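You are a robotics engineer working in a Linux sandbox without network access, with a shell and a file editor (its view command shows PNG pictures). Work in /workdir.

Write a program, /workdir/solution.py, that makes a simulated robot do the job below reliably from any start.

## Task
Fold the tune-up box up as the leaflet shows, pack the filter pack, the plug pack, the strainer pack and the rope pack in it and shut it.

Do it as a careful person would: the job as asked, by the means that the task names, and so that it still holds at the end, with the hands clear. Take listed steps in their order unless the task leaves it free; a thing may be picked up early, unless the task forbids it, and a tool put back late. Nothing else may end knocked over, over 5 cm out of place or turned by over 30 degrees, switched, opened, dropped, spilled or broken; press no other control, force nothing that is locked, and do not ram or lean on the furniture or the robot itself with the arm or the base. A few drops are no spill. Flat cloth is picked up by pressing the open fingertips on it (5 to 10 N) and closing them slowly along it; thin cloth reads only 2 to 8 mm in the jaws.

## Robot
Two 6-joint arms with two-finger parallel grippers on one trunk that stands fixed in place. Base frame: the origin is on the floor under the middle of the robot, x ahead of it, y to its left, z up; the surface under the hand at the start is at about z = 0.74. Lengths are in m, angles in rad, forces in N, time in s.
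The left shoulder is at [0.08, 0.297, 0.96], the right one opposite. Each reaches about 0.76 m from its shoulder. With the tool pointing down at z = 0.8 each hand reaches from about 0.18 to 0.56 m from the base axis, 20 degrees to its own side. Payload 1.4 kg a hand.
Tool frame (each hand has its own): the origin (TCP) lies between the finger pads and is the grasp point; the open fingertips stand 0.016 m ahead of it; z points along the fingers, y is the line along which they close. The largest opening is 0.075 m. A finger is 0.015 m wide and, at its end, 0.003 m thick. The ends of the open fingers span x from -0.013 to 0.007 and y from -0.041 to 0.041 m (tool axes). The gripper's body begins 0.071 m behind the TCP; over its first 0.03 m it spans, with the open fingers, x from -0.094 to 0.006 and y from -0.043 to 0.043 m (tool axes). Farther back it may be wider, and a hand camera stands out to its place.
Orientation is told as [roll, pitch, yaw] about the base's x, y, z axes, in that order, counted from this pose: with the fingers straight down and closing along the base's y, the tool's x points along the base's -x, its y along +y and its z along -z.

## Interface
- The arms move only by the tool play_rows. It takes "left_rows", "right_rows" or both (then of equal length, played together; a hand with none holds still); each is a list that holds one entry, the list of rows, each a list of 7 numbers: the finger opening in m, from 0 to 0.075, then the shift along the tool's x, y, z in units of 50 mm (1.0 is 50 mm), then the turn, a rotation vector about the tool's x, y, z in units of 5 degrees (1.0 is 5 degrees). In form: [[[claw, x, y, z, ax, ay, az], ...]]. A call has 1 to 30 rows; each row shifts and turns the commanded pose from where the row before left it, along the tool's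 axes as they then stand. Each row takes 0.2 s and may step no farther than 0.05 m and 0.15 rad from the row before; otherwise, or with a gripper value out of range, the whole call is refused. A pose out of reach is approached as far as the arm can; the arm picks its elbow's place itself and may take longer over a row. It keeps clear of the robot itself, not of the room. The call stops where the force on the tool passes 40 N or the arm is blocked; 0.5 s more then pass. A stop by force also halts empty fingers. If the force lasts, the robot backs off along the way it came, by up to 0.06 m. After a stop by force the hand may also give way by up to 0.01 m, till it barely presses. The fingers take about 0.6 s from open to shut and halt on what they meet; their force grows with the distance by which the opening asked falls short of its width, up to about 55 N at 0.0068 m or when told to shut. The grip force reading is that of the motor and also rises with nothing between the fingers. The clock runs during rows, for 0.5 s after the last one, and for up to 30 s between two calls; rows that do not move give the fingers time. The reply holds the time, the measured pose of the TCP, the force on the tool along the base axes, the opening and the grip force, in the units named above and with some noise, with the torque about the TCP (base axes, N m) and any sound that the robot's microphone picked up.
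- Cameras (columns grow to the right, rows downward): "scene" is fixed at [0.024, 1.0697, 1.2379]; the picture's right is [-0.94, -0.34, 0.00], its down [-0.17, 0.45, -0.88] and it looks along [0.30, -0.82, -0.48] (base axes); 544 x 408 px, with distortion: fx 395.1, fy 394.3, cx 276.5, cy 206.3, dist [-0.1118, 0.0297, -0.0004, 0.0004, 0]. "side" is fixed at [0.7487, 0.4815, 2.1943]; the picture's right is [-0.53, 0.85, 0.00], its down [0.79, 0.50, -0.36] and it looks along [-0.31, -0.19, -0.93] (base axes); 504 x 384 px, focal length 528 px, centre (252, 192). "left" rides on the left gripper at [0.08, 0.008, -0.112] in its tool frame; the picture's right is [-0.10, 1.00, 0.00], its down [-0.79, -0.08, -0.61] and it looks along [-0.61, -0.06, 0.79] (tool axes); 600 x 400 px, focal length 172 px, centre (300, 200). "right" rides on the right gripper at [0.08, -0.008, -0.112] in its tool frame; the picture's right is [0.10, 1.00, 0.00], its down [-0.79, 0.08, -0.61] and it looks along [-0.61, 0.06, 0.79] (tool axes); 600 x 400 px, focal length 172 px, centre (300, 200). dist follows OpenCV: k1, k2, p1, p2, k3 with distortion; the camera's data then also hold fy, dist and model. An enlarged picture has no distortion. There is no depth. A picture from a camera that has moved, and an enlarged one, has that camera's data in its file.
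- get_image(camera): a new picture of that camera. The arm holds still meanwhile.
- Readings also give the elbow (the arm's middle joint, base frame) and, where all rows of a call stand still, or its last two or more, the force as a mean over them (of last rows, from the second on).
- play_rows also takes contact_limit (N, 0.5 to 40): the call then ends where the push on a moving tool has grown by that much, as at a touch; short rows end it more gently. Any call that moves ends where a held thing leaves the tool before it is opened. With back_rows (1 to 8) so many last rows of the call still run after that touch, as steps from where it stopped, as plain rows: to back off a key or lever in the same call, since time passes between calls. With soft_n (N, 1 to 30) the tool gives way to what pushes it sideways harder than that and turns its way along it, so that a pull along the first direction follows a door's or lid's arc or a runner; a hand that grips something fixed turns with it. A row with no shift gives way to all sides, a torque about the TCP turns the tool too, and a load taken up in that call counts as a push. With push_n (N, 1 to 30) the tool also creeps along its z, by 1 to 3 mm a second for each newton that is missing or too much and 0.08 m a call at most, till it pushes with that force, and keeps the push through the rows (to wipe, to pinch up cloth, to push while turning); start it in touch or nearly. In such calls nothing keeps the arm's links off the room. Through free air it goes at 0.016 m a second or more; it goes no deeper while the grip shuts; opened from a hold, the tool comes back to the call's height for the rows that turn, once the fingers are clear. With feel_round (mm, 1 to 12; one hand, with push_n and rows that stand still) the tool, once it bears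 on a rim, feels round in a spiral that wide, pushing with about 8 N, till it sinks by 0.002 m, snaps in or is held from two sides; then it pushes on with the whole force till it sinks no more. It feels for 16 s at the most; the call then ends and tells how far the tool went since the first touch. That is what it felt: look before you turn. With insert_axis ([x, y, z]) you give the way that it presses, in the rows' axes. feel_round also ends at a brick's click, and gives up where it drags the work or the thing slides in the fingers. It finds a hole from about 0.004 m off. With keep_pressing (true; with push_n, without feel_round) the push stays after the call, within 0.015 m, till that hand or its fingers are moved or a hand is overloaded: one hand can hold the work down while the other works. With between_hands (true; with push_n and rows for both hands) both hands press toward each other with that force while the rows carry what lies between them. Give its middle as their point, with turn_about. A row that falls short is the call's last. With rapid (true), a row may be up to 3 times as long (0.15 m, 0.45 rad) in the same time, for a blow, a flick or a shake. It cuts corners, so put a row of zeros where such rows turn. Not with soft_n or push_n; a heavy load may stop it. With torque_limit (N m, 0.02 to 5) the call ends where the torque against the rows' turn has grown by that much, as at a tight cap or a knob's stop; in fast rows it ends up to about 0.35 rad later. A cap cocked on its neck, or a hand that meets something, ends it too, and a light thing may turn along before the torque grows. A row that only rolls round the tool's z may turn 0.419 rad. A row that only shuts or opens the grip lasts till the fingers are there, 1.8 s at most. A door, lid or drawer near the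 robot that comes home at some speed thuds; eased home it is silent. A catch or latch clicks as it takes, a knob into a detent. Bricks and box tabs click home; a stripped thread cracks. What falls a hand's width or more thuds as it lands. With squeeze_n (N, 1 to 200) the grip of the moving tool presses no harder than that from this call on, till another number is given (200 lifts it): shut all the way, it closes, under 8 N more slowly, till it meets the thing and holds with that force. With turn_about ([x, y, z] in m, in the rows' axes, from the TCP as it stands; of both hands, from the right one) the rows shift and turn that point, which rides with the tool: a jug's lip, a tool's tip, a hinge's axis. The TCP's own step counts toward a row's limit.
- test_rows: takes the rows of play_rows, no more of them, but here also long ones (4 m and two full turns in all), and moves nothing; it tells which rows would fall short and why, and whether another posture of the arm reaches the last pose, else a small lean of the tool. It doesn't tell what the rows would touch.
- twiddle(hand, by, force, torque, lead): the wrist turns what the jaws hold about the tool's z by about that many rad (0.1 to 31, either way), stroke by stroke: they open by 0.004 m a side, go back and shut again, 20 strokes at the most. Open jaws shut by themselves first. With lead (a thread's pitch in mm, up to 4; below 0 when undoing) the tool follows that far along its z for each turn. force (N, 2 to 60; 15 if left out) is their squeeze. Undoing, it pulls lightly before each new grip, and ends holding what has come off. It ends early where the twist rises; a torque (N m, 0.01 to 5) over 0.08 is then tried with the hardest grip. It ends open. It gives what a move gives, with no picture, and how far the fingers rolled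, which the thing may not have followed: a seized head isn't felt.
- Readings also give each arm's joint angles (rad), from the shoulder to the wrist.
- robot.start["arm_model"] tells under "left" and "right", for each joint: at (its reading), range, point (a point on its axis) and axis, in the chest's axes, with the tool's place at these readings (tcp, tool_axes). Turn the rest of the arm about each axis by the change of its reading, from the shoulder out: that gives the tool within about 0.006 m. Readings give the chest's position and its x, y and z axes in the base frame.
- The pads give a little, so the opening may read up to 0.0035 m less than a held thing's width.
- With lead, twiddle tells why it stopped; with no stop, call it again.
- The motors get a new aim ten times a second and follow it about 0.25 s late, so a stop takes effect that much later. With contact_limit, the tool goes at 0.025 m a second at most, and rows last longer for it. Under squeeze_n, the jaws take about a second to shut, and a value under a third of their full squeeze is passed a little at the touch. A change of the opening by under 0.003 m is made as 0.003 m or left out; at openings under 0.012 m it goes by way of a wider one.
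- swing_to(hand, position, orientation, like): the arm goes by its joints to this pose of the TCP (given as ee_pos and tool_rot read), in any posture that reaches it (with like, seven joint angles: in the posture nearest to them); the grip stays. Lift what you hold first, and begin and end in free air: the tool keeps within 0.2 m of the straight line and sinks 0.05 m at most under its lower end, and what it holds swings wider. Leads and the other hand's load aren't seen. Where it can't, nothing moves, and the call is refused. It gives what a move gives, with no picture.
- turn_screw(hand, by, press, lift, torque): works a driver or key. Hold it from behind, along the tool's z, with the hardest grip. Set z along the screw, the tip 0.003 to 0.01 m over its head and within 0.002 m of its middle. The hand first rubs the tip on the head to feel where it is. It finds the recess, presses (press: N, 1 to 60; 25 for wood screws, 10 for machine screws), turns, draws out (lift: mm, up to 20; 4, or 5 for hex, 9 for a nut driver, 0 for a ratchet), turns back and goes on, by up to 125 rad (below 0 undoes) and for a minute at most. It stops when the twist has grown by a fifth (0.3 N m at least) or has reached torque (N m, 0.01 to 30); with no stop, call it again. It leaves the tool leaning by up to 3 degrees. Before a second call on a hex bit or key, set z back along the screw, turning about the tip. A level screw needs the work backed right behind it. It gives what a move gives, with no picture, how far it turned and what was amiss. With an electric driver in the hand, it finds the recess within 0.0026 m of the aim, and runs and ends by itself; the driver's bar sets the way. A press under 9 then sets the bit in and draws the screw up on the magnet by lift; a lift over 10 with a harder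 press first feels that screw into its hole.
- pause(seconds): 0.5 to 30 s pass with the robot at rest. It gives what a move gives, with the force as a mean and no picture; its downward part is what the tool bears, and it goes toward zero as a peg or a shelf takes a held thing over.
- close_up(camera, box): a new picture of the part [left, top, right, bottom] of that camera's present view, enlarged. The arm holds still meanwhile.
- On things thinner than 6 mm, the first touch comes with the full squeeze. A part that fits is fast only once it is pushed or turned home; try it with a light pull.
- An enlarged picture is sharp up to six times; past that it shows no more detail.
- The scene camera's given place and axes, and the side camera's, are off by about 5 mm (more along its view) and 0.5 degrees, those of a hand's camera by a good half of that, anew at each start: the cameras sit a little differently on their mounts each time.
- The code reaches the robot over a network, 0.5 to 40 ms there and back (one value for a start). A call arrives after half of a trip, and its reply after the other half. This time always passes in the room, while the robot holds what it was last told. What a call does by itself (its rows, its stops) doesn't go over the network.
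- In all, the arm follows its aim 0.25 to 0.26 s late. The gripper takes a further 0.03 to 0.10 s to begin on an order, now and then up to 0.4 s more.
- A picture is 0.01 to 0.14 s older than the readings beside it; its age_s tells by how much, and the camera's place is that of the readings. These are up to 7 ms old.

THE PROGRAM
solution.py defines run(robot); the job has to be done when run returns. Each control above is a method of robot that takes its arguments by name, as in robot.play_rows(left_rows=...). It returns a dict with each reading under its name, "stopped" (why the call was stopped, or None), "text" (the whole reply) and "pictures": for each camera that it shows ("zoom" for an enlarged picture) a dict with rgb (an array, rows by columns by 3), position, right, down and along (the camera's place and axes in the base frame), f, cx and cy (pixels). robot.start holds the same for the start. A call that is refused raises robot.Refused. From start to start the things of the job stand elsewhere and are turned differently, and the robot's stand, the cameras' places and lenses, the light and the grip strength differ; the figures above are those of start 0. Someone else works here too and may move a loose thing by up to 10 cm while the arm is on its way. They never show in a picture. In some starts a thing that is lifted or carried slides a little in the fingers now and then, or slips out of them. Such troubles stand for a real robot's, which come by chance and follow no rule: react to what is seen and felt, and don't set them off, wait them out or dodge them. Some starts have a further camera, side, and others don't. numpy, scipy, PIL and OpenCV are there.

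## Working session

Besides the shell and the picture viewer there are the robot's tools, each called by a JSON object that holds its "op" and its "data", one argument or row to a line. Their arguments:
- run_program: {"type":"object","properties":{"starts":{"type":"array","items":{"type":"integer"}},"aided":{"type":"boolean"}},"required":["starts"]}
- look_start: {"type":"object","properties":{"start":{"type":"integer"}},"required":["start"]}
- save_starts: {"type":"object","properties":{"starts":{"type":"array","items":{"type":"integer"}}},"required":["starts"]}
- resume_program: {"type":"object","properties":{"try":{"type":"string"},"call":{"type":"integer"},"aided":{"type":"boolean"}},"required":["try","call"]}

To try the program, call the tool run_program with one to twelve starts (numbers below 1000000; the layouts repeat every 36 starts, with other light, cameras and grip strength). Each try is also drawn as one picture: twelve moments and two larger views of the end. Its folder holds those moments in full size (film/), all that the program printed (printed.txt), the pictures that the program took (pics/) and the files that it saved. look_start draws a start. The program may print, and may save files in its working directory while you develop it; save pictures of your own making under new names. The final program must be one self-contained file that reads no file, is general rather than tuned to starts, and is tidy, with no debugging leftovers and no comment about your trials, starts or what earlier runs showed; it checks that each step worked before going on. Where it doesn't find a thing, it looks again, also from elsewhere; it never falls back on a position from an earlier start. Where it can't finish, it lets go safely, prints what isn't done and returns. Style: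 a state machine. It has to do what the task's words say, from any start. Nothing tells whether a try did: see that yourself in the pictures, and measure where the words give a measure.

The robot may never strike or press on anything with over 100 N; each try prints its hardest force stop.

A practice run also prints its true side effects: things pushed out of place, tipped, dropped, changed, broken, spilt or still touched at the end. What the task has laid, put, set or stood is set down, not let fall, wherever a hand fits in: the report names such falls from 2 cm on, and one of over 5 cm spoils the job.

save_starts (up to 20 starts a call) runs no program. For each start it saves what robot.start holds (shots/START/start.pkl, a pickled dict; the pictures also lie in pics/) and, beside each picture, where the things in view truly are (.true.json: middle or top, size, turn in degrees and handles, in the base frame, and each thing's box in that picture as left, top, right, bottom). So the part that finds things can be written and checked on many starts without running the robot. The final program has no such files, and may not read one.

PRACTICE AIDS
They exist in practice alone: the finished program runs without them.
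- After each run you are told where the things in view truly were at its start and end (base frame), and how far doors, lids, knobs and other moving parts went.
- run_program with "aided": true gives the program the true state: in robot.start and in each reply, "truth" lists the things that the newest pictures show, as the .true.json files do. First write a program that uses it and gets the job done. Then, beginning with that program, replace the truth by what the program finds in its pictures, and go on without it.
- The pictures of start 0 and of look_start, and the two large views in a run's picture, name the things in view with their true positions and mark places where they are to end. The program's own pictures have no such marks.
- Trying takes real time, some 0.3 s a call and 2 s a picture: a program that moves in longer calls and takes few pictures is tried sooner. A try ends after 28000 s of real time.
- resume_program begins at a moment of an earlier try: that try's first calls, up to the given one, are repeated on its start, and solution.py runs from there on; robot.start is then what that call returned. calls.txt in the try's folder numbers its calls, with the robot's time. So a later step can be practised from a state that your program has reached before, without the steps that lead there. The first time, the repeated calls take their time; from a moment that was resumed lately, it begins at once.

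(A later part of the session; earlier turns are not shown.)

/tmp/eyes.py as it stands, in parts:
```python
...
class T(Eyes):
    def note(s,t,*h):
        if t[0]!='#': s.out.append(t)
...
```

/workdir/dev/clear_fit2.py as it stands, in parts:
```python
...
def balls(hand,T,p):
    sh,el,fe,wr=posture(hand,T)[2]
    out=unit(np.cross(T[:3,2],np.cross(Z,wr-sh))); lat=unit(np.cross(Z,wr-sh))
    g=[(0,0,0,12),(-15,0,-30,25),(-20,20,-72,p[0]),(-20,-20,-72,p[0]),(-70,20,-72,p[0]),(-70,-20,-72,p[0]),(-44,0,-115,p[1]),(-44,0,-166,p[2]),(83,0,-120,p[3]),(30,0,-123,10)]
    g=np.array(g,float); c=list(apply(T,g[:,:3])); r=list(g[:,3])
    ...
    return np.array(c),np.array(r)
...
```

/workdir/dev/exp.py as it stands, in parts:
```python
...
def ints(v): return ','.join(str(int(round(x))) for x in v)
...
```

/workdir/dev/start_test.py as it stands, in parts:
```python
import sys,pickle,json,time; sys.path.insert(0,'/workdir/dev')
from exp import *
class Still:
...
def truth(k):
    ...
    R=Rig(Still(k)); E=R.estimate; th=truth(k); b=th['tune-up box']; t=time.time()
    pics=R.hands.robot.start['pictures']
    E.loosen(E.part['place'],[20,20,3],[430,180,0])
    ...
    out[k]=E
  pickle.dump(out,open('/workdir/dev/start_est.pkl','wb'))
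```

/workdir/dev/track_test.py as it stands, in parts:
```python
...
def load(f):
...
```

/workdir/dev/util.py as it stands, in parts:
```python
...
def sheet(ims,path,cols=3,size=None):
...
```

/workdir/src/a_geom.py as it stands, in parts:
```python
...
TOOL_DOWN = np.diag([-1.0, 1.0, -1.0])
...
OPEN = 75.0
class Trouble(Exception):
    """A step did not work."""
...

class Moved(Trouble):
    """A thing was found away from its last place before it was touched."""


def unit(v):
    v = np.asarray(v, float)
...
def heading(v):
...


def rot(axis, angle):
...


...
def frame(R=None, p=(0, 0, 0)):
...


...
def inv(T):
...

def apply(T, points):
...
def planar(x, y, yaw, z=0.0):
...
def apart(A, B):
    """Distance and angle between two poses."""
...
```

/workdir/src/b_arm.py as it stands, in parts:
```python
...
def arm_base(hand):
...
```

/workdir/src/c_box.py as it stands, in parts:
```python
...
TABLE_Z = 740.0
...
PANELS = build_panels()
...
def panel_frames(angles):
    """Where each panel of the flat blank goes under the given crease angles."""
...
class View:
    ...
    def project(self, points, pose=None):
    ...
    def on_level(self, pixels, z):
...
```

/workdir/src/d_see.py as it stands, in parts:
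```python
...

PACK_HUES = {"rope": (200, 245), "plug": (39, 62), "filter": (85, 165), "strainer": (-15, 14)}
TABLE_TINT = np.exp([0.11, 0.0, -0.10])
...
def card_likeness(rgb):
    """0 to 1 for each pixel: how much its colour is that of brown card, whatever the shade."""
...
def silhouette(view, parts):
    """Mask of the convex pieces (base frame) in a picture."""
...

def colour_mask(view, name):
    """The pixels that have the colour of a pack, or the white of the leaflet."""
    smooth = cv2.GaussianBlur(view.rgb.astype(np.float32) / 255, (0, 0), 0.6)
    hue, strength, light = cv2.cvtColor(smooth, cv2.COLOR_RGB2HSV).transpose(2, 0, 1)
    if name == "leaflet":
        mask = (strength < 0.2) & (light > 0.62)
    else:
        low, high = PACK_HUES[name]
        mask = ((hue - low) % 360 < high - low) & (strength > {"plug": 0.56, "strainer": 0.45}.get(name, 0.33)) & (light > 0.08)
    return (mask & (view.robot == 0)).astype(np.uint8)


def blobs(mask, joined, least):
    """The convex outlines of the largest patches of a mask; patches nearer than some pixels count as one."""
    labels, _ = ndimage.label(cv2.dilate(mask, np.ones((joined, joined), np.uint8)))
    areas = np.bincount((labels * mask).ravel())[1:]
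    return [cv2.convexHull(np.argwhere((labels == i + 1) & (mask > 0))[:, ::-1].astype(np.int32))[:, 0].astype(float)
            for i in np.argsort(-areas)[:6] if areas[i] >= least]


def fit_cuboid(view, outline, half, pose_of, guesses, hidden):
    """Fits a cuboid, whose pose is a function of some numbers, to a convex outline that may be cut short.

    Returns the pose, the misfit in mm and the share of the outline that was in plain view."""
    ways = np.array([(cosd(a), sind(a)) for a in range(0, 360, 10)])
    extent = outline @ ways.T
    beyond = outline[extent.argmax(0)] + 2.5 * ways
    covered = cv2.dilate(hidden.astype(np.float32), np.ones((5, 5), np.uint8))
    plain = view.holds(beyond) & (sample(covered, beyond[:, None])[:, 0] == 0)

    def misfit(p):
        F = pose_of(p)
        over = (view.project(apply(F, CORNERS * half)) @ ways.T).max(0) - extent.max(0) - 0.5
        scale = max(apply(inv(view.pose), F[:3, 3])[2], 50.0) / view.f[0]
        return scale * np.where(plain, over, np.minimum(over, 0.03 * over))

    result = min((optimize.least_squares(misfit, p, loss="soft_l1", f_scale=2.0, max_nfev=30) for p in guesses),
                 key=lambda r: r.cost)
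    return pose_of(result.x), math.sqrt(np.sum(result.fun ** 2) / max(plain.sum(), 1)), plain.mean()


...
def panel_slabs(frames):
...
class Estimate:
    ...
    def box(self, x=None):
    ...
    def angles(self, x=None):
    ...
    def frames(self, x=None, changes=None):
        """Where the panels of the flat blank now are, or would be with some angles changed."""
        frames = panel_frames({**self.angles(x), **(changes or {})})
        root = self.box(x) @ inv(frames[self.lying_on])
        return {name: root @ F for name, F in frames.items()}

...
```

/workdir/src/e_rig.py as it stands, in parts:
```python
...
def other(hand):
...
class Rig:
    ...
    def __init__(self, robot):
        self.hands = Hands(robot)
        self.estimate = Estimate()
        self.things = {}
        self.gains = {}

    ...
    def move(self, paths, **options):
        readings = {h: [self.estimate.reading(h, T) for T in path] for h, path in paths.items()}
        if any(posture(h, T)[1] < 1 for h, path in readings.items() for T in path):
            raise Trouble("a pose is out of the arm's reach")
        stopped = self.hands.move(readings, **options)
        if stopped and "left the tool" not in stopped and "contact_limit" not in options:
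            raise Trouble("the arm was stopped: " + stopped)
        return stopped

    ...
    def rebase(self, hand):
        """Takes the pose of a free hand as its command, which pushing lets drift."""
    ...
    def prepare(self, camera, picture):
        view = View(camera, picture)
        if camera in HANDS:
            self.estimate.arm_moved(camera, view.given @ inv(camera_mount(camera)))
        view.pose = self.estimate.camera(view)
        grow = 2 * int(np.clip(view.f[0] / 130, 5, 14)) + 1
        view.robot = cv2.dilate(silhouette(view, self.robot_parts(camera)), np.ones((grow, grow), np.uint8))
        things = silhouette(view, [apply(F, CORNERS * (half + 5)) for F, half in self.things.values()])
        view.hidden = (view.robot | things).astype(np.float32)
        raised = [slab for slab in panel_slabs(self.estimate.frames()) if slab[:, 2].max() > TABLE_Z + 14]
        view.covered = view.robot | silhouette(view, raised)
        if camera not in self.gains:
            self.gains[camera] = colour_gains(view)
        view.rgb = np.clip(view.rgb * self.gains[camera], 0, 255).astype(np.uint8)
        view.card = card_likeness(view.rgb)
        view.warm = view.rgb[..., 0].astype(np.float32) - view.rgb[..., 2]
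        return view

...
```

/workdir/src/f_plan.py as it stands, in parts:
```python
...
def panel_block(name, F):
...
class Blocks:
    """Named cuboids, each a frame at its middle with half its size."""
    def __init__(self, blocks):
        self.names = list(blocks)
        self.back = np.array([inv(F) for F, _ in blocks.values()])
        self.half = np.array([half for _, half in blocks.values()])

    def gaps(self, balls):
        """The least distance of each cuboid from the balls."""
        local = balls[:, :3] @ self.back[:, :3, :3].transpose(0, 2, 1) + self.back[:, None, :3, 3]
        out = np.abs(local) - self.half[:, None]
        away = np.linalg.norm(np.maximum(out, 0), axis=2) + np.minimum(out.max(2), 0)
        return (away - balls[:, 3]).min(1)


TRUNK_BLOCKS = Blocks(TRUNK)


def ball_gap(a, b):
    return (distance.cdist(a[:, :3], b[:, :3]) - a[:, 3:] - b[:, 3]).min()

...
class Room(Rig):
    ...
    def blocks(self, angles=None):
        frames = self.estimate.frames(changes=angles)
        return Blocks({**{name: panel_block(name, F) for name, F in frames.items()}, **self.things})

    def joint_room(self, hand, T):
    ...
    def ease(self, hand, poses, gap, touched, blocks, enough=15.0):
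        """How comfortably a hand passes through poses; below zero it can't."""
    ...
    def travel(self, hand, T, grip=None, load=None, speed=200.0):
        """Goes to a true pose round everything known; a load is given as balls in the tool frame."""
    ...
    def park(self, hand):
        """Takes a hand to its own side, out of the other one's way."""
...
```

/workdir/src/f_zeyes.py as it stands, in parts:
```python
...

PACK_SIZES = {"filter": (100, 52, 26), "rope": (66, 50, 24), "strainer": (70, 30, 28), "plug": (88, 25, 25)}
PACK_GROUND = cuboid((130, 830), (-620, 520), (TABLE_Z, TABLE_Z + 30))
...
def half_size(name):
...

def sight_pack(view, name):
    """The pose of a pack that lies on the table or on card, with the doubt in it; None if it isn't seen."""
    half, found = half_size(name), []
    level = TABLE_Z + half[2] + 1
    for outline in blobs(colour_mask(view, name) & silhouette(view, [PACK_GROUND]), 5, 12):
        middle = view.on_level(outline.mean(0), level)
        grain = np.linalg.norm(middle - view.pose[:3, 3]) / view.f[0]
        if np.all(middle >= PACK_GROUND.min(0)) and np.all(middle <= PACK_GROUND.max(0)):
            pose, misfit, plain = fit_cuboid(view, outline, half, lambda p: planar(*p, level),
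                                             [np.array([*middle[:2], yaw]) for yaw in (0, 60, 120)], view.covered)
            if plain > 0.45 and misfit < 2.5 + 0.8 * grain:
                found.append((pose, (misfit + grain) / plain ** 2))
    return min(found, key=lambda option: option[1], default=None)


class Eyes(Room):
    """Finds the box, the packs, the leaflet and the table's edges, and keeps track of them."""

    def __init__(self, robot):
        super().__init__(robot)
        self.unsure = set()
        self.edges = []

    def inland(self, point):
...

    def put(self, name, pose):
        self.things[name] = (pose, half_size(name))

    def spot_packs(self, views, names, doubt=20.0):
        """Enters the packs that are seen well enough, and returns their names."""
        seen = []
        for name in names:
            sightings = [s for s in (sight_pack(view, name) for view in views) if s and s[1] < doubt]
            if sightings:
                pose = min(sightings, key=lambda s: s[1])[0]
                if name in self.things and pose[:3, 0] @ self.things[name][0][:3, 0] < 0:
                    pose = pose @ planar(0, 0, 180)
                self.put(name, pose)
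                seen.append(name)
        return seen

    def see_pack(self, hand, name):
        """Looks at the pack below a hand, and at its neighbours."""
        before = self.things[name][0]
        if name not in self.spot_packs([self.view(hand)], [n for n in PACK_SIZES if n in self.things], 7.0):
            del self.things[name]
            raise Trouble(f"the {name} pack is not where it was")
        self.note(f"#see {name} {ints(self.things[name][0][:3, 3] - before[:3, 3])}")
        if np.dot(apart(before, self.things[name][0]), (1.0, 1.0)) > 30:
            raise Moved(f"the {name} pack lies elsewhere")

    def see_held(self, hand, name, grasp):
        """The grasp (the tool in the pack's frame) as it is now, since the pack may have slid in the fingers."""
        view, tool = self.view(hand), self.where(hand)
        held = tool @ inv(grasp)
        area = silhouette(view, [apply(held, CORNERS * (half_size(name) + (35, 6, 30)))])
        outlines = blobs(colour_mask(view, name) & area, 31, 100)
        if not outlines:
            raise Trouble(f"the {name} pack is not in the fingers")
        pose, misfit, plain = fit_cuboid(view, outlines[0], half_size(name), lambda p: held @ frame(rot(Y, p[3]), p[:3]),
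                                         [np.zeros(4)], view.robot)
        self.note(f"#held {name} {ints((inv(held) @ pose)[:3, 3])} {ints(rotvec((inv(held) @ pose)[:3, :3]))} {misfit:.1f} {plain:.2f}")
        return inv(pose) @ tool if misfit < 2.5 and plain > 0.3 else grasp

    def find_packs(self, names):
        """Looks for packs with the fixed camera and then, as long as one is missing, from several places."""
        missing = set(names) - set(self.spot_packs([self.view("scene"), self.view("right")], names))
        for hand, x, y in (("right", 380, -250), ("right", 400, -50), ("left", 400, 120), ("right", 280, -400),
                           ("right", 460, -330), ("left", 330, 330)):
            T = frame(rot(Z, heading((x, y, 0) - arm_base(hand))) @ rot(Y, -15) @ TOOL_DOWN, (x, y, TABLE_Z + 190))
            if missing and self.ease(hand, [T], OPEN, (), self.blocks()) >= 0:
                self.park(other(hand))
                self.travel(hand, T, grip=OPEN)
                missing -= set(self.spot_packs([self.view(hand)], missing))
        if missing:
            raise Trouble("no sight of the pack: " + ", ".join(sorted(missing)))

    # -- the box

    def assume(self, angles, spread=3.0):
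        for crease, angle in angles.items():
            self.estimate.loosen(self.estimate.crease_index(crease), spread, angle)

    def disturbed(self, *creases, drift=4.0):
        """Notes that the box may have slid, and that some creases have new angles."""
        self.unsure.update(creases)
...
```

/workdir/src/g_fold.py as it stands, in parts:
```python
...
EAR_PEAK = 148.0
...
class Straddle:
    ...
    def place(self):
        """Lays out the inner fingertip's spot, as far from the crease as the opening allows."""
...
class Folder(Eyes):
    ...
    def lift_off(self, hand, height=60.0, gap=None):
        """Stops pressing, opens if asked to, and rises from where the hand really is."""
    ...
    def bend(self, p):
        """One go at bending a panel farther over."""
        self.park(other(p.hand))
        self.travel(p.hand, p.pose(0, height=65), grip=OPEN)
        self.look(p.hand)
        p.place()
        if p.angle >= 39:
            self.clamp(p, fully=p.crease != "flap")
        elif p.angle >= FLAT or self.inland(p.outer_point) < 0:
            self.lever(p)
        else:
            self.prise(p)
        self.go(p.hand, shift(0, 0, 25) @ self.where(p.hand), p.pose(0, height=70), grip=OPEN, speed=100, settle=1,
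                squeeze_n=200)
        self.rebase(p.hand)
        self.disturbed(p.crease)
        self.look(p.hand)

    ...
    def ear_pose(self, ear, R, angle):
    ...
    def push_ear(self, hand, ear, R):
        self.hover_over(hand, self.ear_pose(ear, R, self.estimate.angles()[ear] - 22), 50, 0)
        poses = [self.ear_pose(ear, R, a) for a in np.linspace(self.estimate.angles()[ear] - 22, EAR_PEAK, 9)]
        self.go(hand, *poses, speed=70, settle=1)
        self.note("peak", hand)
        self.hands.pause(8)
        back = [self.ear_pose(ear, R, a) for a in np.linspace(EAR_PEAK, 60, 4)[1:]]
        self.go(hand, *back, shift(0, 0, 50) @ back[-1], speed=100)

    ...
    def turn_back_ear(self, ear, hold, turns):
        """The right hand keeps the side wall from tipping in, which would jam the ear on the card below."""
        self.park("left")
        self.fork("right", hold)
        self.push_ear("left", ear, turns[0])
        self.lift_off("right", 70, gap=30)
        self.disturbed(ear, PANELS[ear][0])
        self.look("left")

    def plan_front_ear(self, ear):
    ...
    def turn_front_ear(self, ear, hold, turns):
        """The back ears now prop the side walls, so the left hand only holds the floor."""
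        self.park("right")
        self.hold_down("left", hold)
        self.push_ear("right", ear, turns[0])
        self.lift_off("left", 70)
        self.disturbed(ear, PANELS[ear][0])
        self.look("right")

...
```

View /workdir/view/a.png

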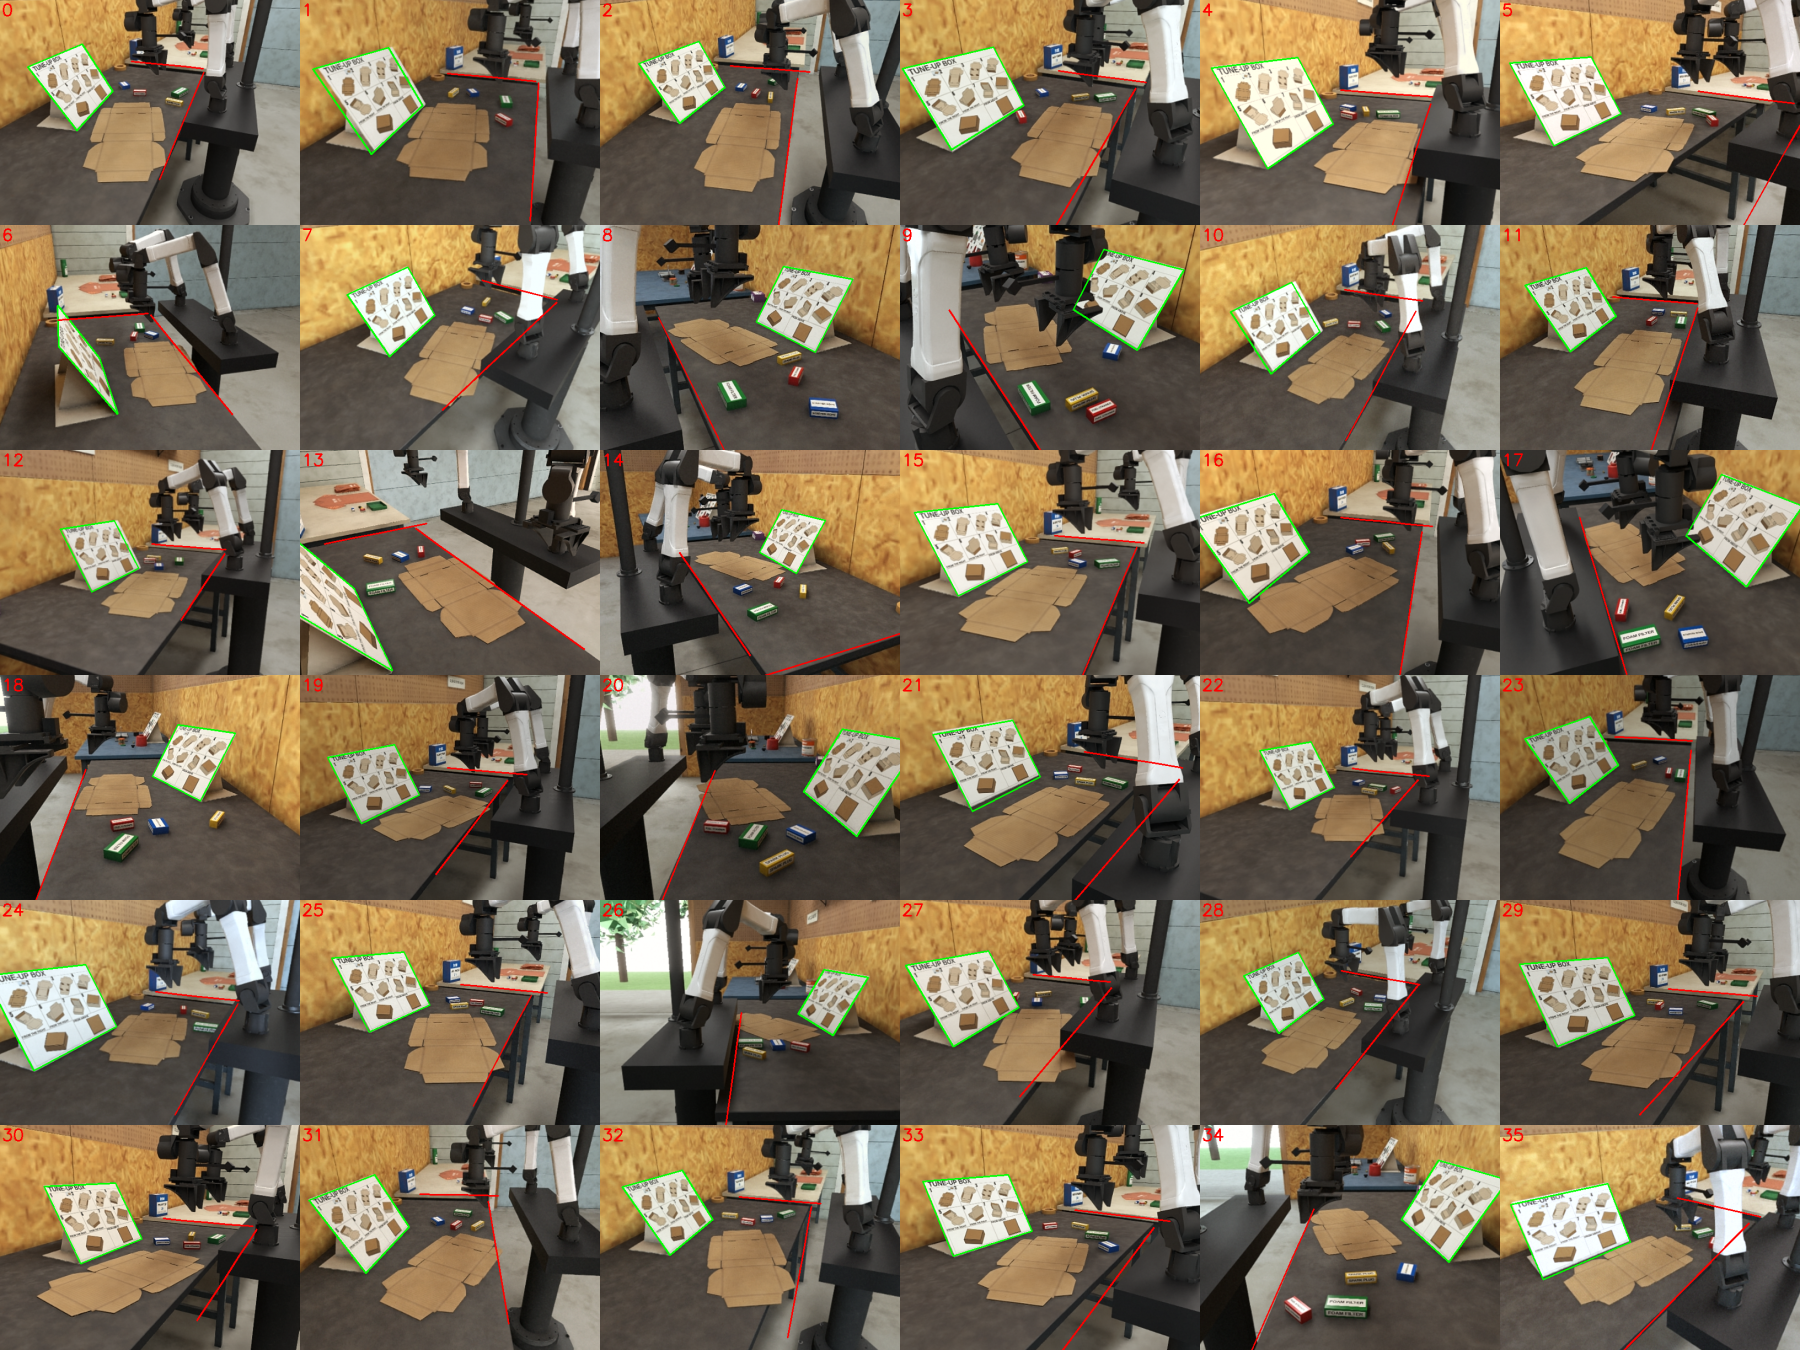

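```bash
cd /workdir; cat > /tmp/plug.py <<'E'
import sys; sys.path.insert(0,'/workdir/dev')
from start_test import *
est=pickle.load(open('/workdir/dev/start_est.pkl','rb')); ims=[]
name=sys.argv[1]
for k in range(36):
    R=Rig(Still(k)); R.estimate=est[k]; t=truth(k).get(name+' pack')
    if not t: continue
    for c in ('scene','right'):
        v=R.prepare(c,R.hands.robot.start['pictures'][c]); u,w=v.project(np.array(t['centre'])*1e3).astype(int)
        if not (25<u<v.size[0]-25 and 20<w<v.size[1]-20): continue
        im=v.rgb[:,:,::-1].copy(); m=colour_mask(v,name); im[v.robot>0]//=2; im2=im.copy(); im2[m>0]=(255,0,255)
        x=np.vstack([i[w-18:w+18,u-25:u+25] for i in (im,im2)]); x=cv2.resize(x,None,fx=2.4,fy=2.4,interpolation=0); cv2.putText(x,str(k)+c[0],(1,12),0,.5,(255,255,255),1); ims.append(x)
sheet(ims,'/workdir/view/a.png',14)
E
python3 /tmp/plug.py plug
```

```text
(no output)
```

View /workdir/view/a.png

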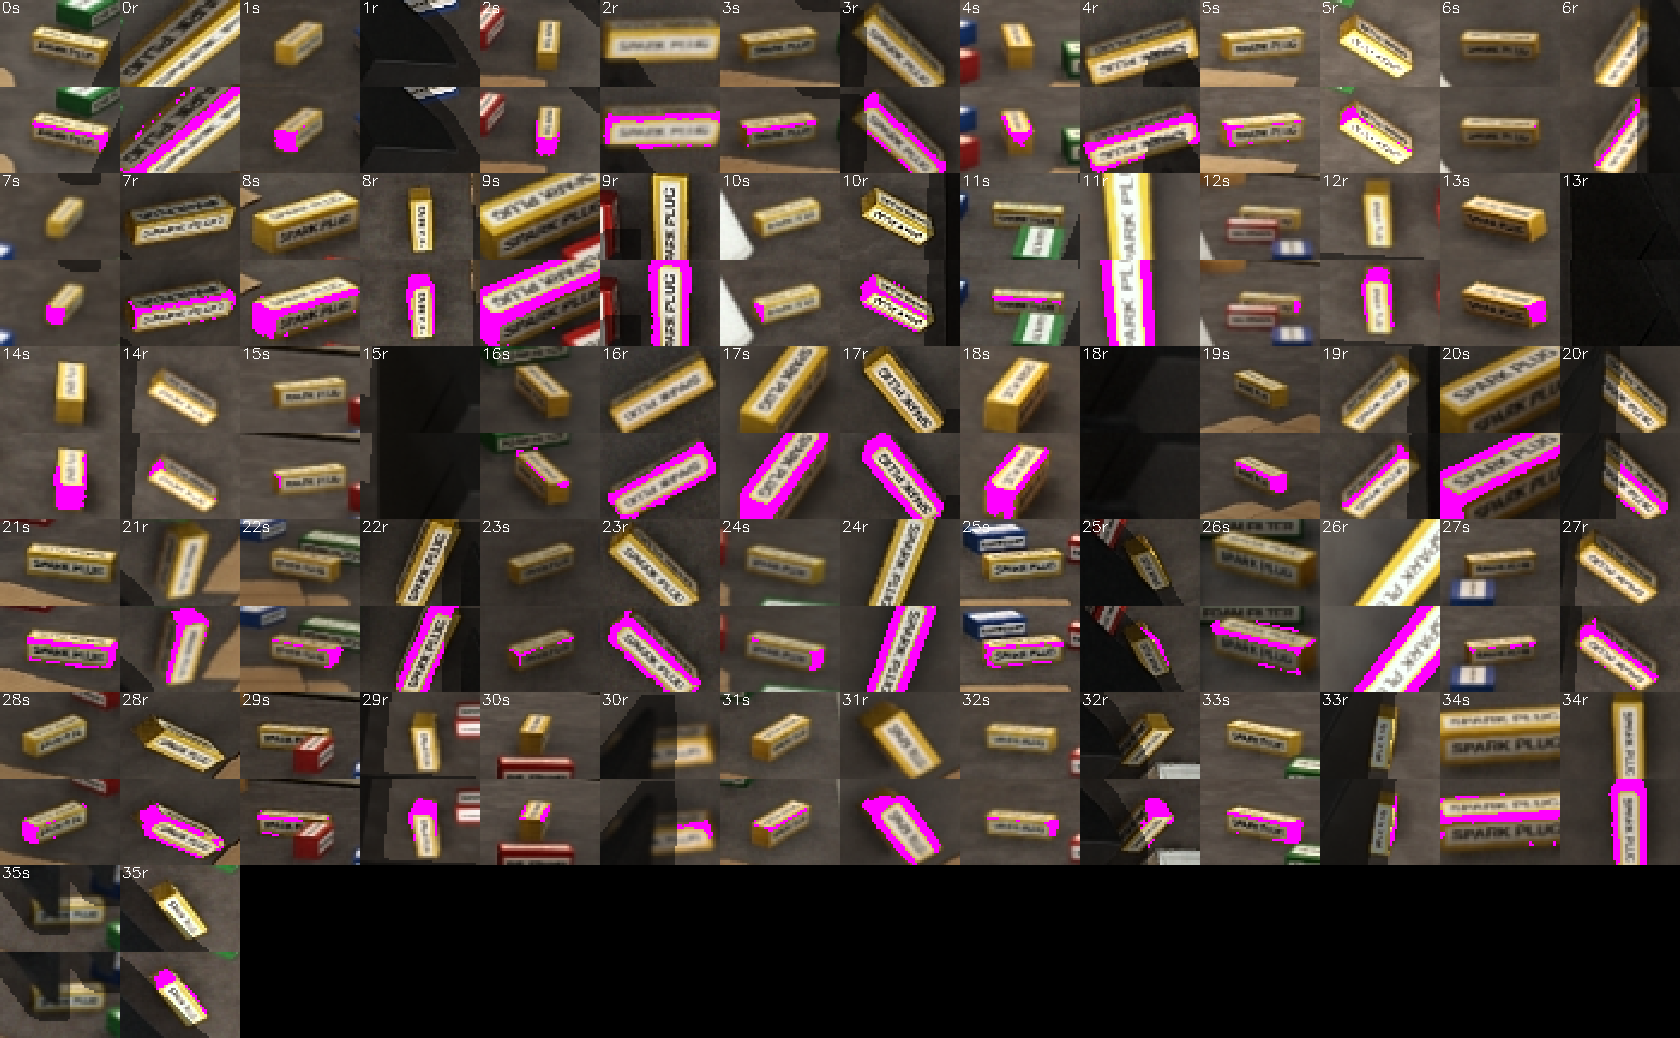

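```bash
cd /workdir; python3 - <<'E'
def sub(p,*pairs):
    s=open(p).read()
    for a,b in zip(pairs[::2],pairs[1::2]):
        assert a in s,(p,a); s=s.replace(a,b)
    open(p,'w').write(s)
def cut(p,a,b,new):
    s=open(p).read(); i=s.index(a); j=s.index(b,i) if b else len(s); open(p,'w').write(s[:i]+new+s[j:])
open('dev/ed.py','w').write('''def sub(p,*pairs):
    p='/workdir/'+p; s=open(p).read()
    for a,b in zip(pairs[::2],pairs[1::2]):
        assert a in s,(p,a); s=s.replace(a,b)
    open(p,'w').write(s)
def cut(p,a,b,new):
    p='/workdir/'+p; s=open(p).read(); i=s.index(a); j=s.index(b,i) if b else len(s); open(p,'w').write(s[:i]+new+s[j:])
''')
sub('src/a_geom.py','''class Moved(Trouble):
    """A thing was found away from its last place before it was touched."""


''','')
sub('src/e_rig.py','''        raised = [slab for slab in panel_slabs(self.estimate.frames()) if slab[:, 2].max() > TABLE_Z + 14]
        view.covered = view.robot | silhouette(view, raised)
''','','        self.things = {}\n','        self.things = {}                # name -> (pose, half size) of what stands on the table\n        self.packed = {}                # the same for what lies in the box, relative to the box\n')
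cut('src/d_see.py','def colour_mask','def fit_cuboid','''def colour_mask(view, name):
    """The pixels that have the colour of a pack, the white of the leaflet or the orange of the wall."""
    hue, strength, light = view.hsv
    if name == "leaflet":
        mask = (strength < 0.2) & (light > 0.55)
    else:
        low, high, least = COLOURS[name]
        mask = ((hue - low) % 360 < high - low) & (strength > least) & (light > 0.08)
    return (mask & (view.robot == 0)).astype(np.uint8)


def blobs(mask, joined, least):
    """The convex outlines of a mask's patches, the largest first; patches nearer than some pixels count as one."""
    labels, _ = ndimage.label(cv2.dilate(mask, np.ones((joined, joined), np.uint8)))
    areas = np.bincount((labels * mask).ravel())[1:]
    return [cv2.convexHull(np.argwhere((labels == i + 1) & (mask > 0))[:, ::-1].astype(np.int32))[:, 0].astype(float)
            for i in np.argsort(-areas)[:40] if areas[i] >= least]


''')
sub('src/d_see.py','PACK_HUES = {"rope": (200, 245), "plug": (39, 62), "filter": (85, 165), "strainer": (-15, 14)}',
'''COLOURS = {"rope": (200, 245, 0.33), "plug": (39, 62, 0.52), "filter": (85, 165, 0.33), "strainer": (-15, 14, 0.45),
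           "wall": (22, 55, 0.55)}                                  # range of hue, least saturation''',
'''        """Where the panels of the flat blank now are, or would be with some angles changed."""
        frames = panel_frames({**self.angles(x), **(changes or {})})
        root = self.box(x) @ inv(frames[self.lying_on])
''','''        """Where the panels of the flat blank now are, or would be with other angles or lying on another panel."""
        state = {"lying on": self.lying_on, **self.angles(x), **(changes or {})}
        frames = panel_frames(state)
        root = self.box(x) @ inv(frames[state["lying on"]])
''')
sub('src/e_rig.py','''        view.card = card_likeness(view.rgb)
''','''        smooth = cv2.GaussianBlur(view.rgb.astype(np.float32) / 255, (0, 0), 0.6)
        view.hsv = cv2.cvtColor(smooth, cv2.COLOR_RGB2HSV).transpose(2, 0, 1)
        view.card = card_likeness(view.rgb)
''')
sub('src/f_plan.py','''        self.names = list(blocks)
''','''        self.blocks, self.names = blocks, list(blocks)
''','''        return (away - balls[:, 3]).min(1)
''','''        return (away - balls[:, 3]).min(1)

    def between(self, a, b):
        """The corners of the cuboids that may stand between two points, by name."""
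        sides = [np.sign(p) * (np.abs(p) > self.half) for p in (self.back[:, :3] @ (*point, 1) for point in (a, b))]
        return {name: apply(F, CORNERS * half) for (name, (F, half)), both in zip(self.blocks.items(), sides[0] * sides[1])
                if both.max() < 1}
''','''        return Blocks({**{name: panel_block(name, F) for name, F in frames.items()}, **self.things})
''','''        packed = {name: (frames["floor"] @ F, half) for name, (F, half) in self.packed.items()}
        return Blocks({**{name: panel_block(name, F) for name, F in frames.items()}, **self.things, **packed})
''')
p='src/f_zeyes.py'
sub(p,'PACK_SIZES = {"filter": (100, 52, 26), "rope": (66, 50, 24), "strainer": (70, 30, 28), "plug": (88, 25, 25)}',
 'PACK_SIZES = {"filter": (100, 52, 26), "plug": (88, 25, 25), "strainer": (70, 30, 28), "rope": (66, 50, 24)}',
 'raise Moved(','raise Trouble(')
cut(p,'def sight_pack','class Eyes','''def pack_patches(view, name):
    """Patches of a pack's colour that could lie on the table, as (outline, place, millimetres per pixel)."""
    patches, wall = [], colour_mask(view, "wall")
    for outline in blobs(colour_mask(view, name) & silhouette(view, [PACK_GROUND]), 7, 8):
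        middle = view.on_level(outline.mean(0), TABLE_Z + 14)
        grain = np.linalg.norm(middle - view.pose[:3, 3]) / view.f[0]
        (left, top), (right, bottom) = (np.maximum(outline.mean(0) + s * 45 / grain, 0).astype(int) for s in (-1, 1))
        on_table = np.all(middle >= PACK_GROUND.min(0)) and np.all(middle <= PACK_GROUND.max(0))
        if on_table and wall[top:bottom + 1, left:right + 1].mean() < 0.4:
            patches.append((outline, middle, grain))
    return patches[:3]


''')
cut(p,'    def put(self','    def see_held','''    def put(self, name, pose):
        """Enters a pack as lying in the box or elsewhere."""
        self.forget(name)
        inside = inv(self.estimate.frames()["floor"]) @ pose
        u, v, _ = apply(inside, CORNERS * half_size(name)).T
        if self.estimate.angles()["front"] > 60 and np.abs(u).max() < 100 and np.abs(v).max() < 92:
            self.packed[name] = inside, half_size(name)
        else:
            self.things[name] = pose, half_size(name)

    def forget(self, name):
        self.things.pop(name, None)
        self.packed.pop(name, None)

    def sight(self, view, name, doubt):
        """Enters a pack if a picture shows it well enough, lying on the table or on card."""
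        half, blocks, found = half_size(name), self.blocks(), []
        level = TABLE_Z + half[2] + 1.5
        for outline, middle, grain in pack_patches(view, name):
            covers = [corners for cover, corners in blocks.between(middle, view.pose[:3, 3]).items() if cover != name]
            pose, misfit, plain = fit_cuboid(view, outline, half, lambda p: planar(*p, level),
                                             [np.array([*middle[:2], yaw]) for yaw in (0, 60, 120)],
                                             view.robot | silhouette(view, covers))
            self.note(f"#sight {view.name[0]} {name} {ints(pose[:2, 3])},{heading(pose[:, 0]):.0f} m{misfit:.1f} p{plain:.2f} g{grain:.1f}")
            if plain > 0.45 and misfit < 2.5 + 0.8 * grain and (misfit + grain) / plain ** 2 < doubt:
                found.append((misfit / plain, pose))
        if found:
            pose = min(found, key=lambda option: option[0])[1]
            reversed_ = name in self.things and pose[:3, 0] @ self.things[name][0][:3, 0] < 0
            self.put(name, pose @ planar(0, 0, 180 * reversed_))
        return bool(found)

    def spot_packs(self, camera, names, doubt=9.0):
        """Looks for packs with one camera, closely where need be; returns the names of those it didn't find."""
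        view = self.view(camera)
        return [name for name in names if not self.sight(view, name, min(doubt, 4.0))
                and not any(self.sight(self.view(camera, middle + CORNERS * (85, 85, 20)), name, doubt)
                            for _, middle, _ in pack_patches(view, name))]

    def see_pack(self, hand, name):
        """Looks at the pack below a hand."""
        before = self.things[name][0]
        if self.spot_packs(hand, [name], 7.0):
            self.forget(name)
        if name not in self.things or sum(apart(before, self.things[name][0])) > 30:
            raise Trouble(f"the {name} pack is not where it was")

''')
cut(p,'    def find_packs','    # -- the box','''    def find_packs(self, names):
        """Looks for packs with the fixed camera and then, as long as one is missing, from several places."""
        missing = self.spot_packs("scene", names)
        for hand, x, y in (("right", 330, -330), ("right", 400, -80), ("left", 400, 120), ("right", 480, -300),
                           ("right", 240, -150), ("left", 330, 330)):
            T = frame(rot(Z, heading((x, y, 0) - arm_base(hand))) @ TOOL_DOWN, (x, y, TABLE_Z + 170))
            if missing and self.ease(hand, [T], OPEN, (), self.blocks()) >= 0:
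                self.park(other(hand))
                self.travel(hand, T, grip=OPEN)
                missing = self.spot_packs(hand, missing)
        for name in missing:
            self.forget(name)
        if missing:
            raise Trouble("no sight of the pack: " + ", ".join(missing))

''')
p='src/g_fold.py'
sub(p,'''        p.place()
        if p.angle >= 39:''','''        p.place()
        self.disturbed(p.crease)
        if p.angle >= 39:''','''        self.rebase(p.hand)
        self.disturbed(p.crease)
''','''        self.rebase(p.hand)
''','''        poses = [self.ear_pose(ear, R, a) for a in np.linspace(self.estimate.angles()[ear] - 22, EAR_PEAK, 9)]
''','''        self.disturbed(ear, PANELS[ear][0])
        poses = [self.ear_pose(ear, R, a) for a in np.linspace(self.estimate.angles()[ear] - 22, EAR_PEAK, 9)]
''','''        self.lift_off("right", 70, gap=30)
        self.disturbed(ear, PANELS[ear][0])
''','''        self.lift_off("right", 70, gap=30)
''','''        self.lift_off("left", 70)
        self.disturbed(ear, PANELS[ear][0])
''','''        self.lift_off("left", 70)
''')
E
grep -n "disturbed" src/*.py; grep -n "^ *[0-9]* " runs/090_start21/calls.txt | head -3; head -c 1500 runs/090_start21/printed.txt
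```

```text
src/f_zeyes.py:150:    def disturbed(self, *creases, drift=4.0):
src/g_fold.py:226:        self.disturbed(p.crease)
src/g_fold.py:288:        self.disturbed(*SIDES, drift=8)
src/g_fold.py:343:        self.disturbed(drift=15)
src/g_fold.py:402:        self.disturbed(ear, PANELS[ear][0])
src/g_fold.py:512:        self.disturbed("front", "ridge", "inner")
src/g_fold.py:550:        self.disturbed("back", drift=8)
1:1 1.2 s swing_to
2:2 2.2 s swing_to
3:3 2.2 s get_image
651s dragged R=12 I=7 nS=89 nFE=77 nBE=83 fS=81 fFE=83 fBE=84 box=396,57,-8 | l -99,-5,30 F=-2,1,2 g=2.4/26N
654s after nS=80 box=396,57,-8
671s s F:-0.0 R:12.2 I:7.5 nS:80.3 nFE:77.3  box=396,57,-8 | r -39,-193,4 F=-2,-2,3 g=0.0/40N
672s s F:1.5 R:17.6 I:11.5 nS:80.3 nFE:77.3  box=396,57,-8 | r -39,-188,17 F=1,-4,-1 g=0.0/40N
674s s F:6.8 R:24.2 I:16.0 nS:80.3 nFE:77.3  box=396,57,-8 | r -39,-177,36 F=2,-4,0 g=0.0/39N
675s s F:16.5 R:29.5 I:19.5 nS:80.3 nFE:77.3  box=396,57,-8 | r -39,-164,54 F=0,-1,-2 g=9.8/0N
676s s F:33.8 R:39.1 I:21.4 nS:80.3 nFE:77.3  box=396,57,-8 | r -40,-143,69 F=1,-3,0 g=29.7/0N
678s s F:63.7 R:32.0 I:17.1 nS:77.3 nFE:82.0  box=396,57,-8 | r -41,-116,74 F=-2,-3,1 g=47.6/0N
679s s F:82.3 R:32.1 I:16.8 nS:76.4 nFE:87.4  box=396,57,-8 | r -41,-89,72 F=-2,-2,3 g=51.4/1N
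680s s F:92.0 R:39.2 I:20.9 nS:77.8 nFE:101.3  box=396,57,-8 | r -42,-74,63 F=-1,-3,6 g=51.8/1N
681s s F:92.3 R:39.1 I:45.0 nS:80.2 nFE:103.3  box=396,57,-8 | r -44,-73,53 F=-1,-3,10 g=51.8/1N
683s s F:91.9 R:31.4 I:64.7 nS:81.3 nFE:101.5  box=396,57,-8 | r -48,-76,48 F=3,-4,25 g=44.1/0N
684s s F:91.5 R:23.3 I:79.8 nS:81.9 nFE:98.9  box=396,57,-8 | r -51,-76,42 F=1,-3,30 g=32.5/2N
685s s F:88.9 R:33.0 I:105.6 nS:84.4 nFE:89.4  box=396,57,-8 | r -47,-78,32 F=-1,0,22 g=26.6/14N
686s shut R=35 I=110 box=396,57,-8 | r -47,-79,31 F=-1,-1,19 g=23.4/21N
   !! stopped in row 9 (right hand): the held thing left the tool; the commanded pose is now the []
691s down 0 R=49 I=121 nS=88 fS=88 box=396,
```

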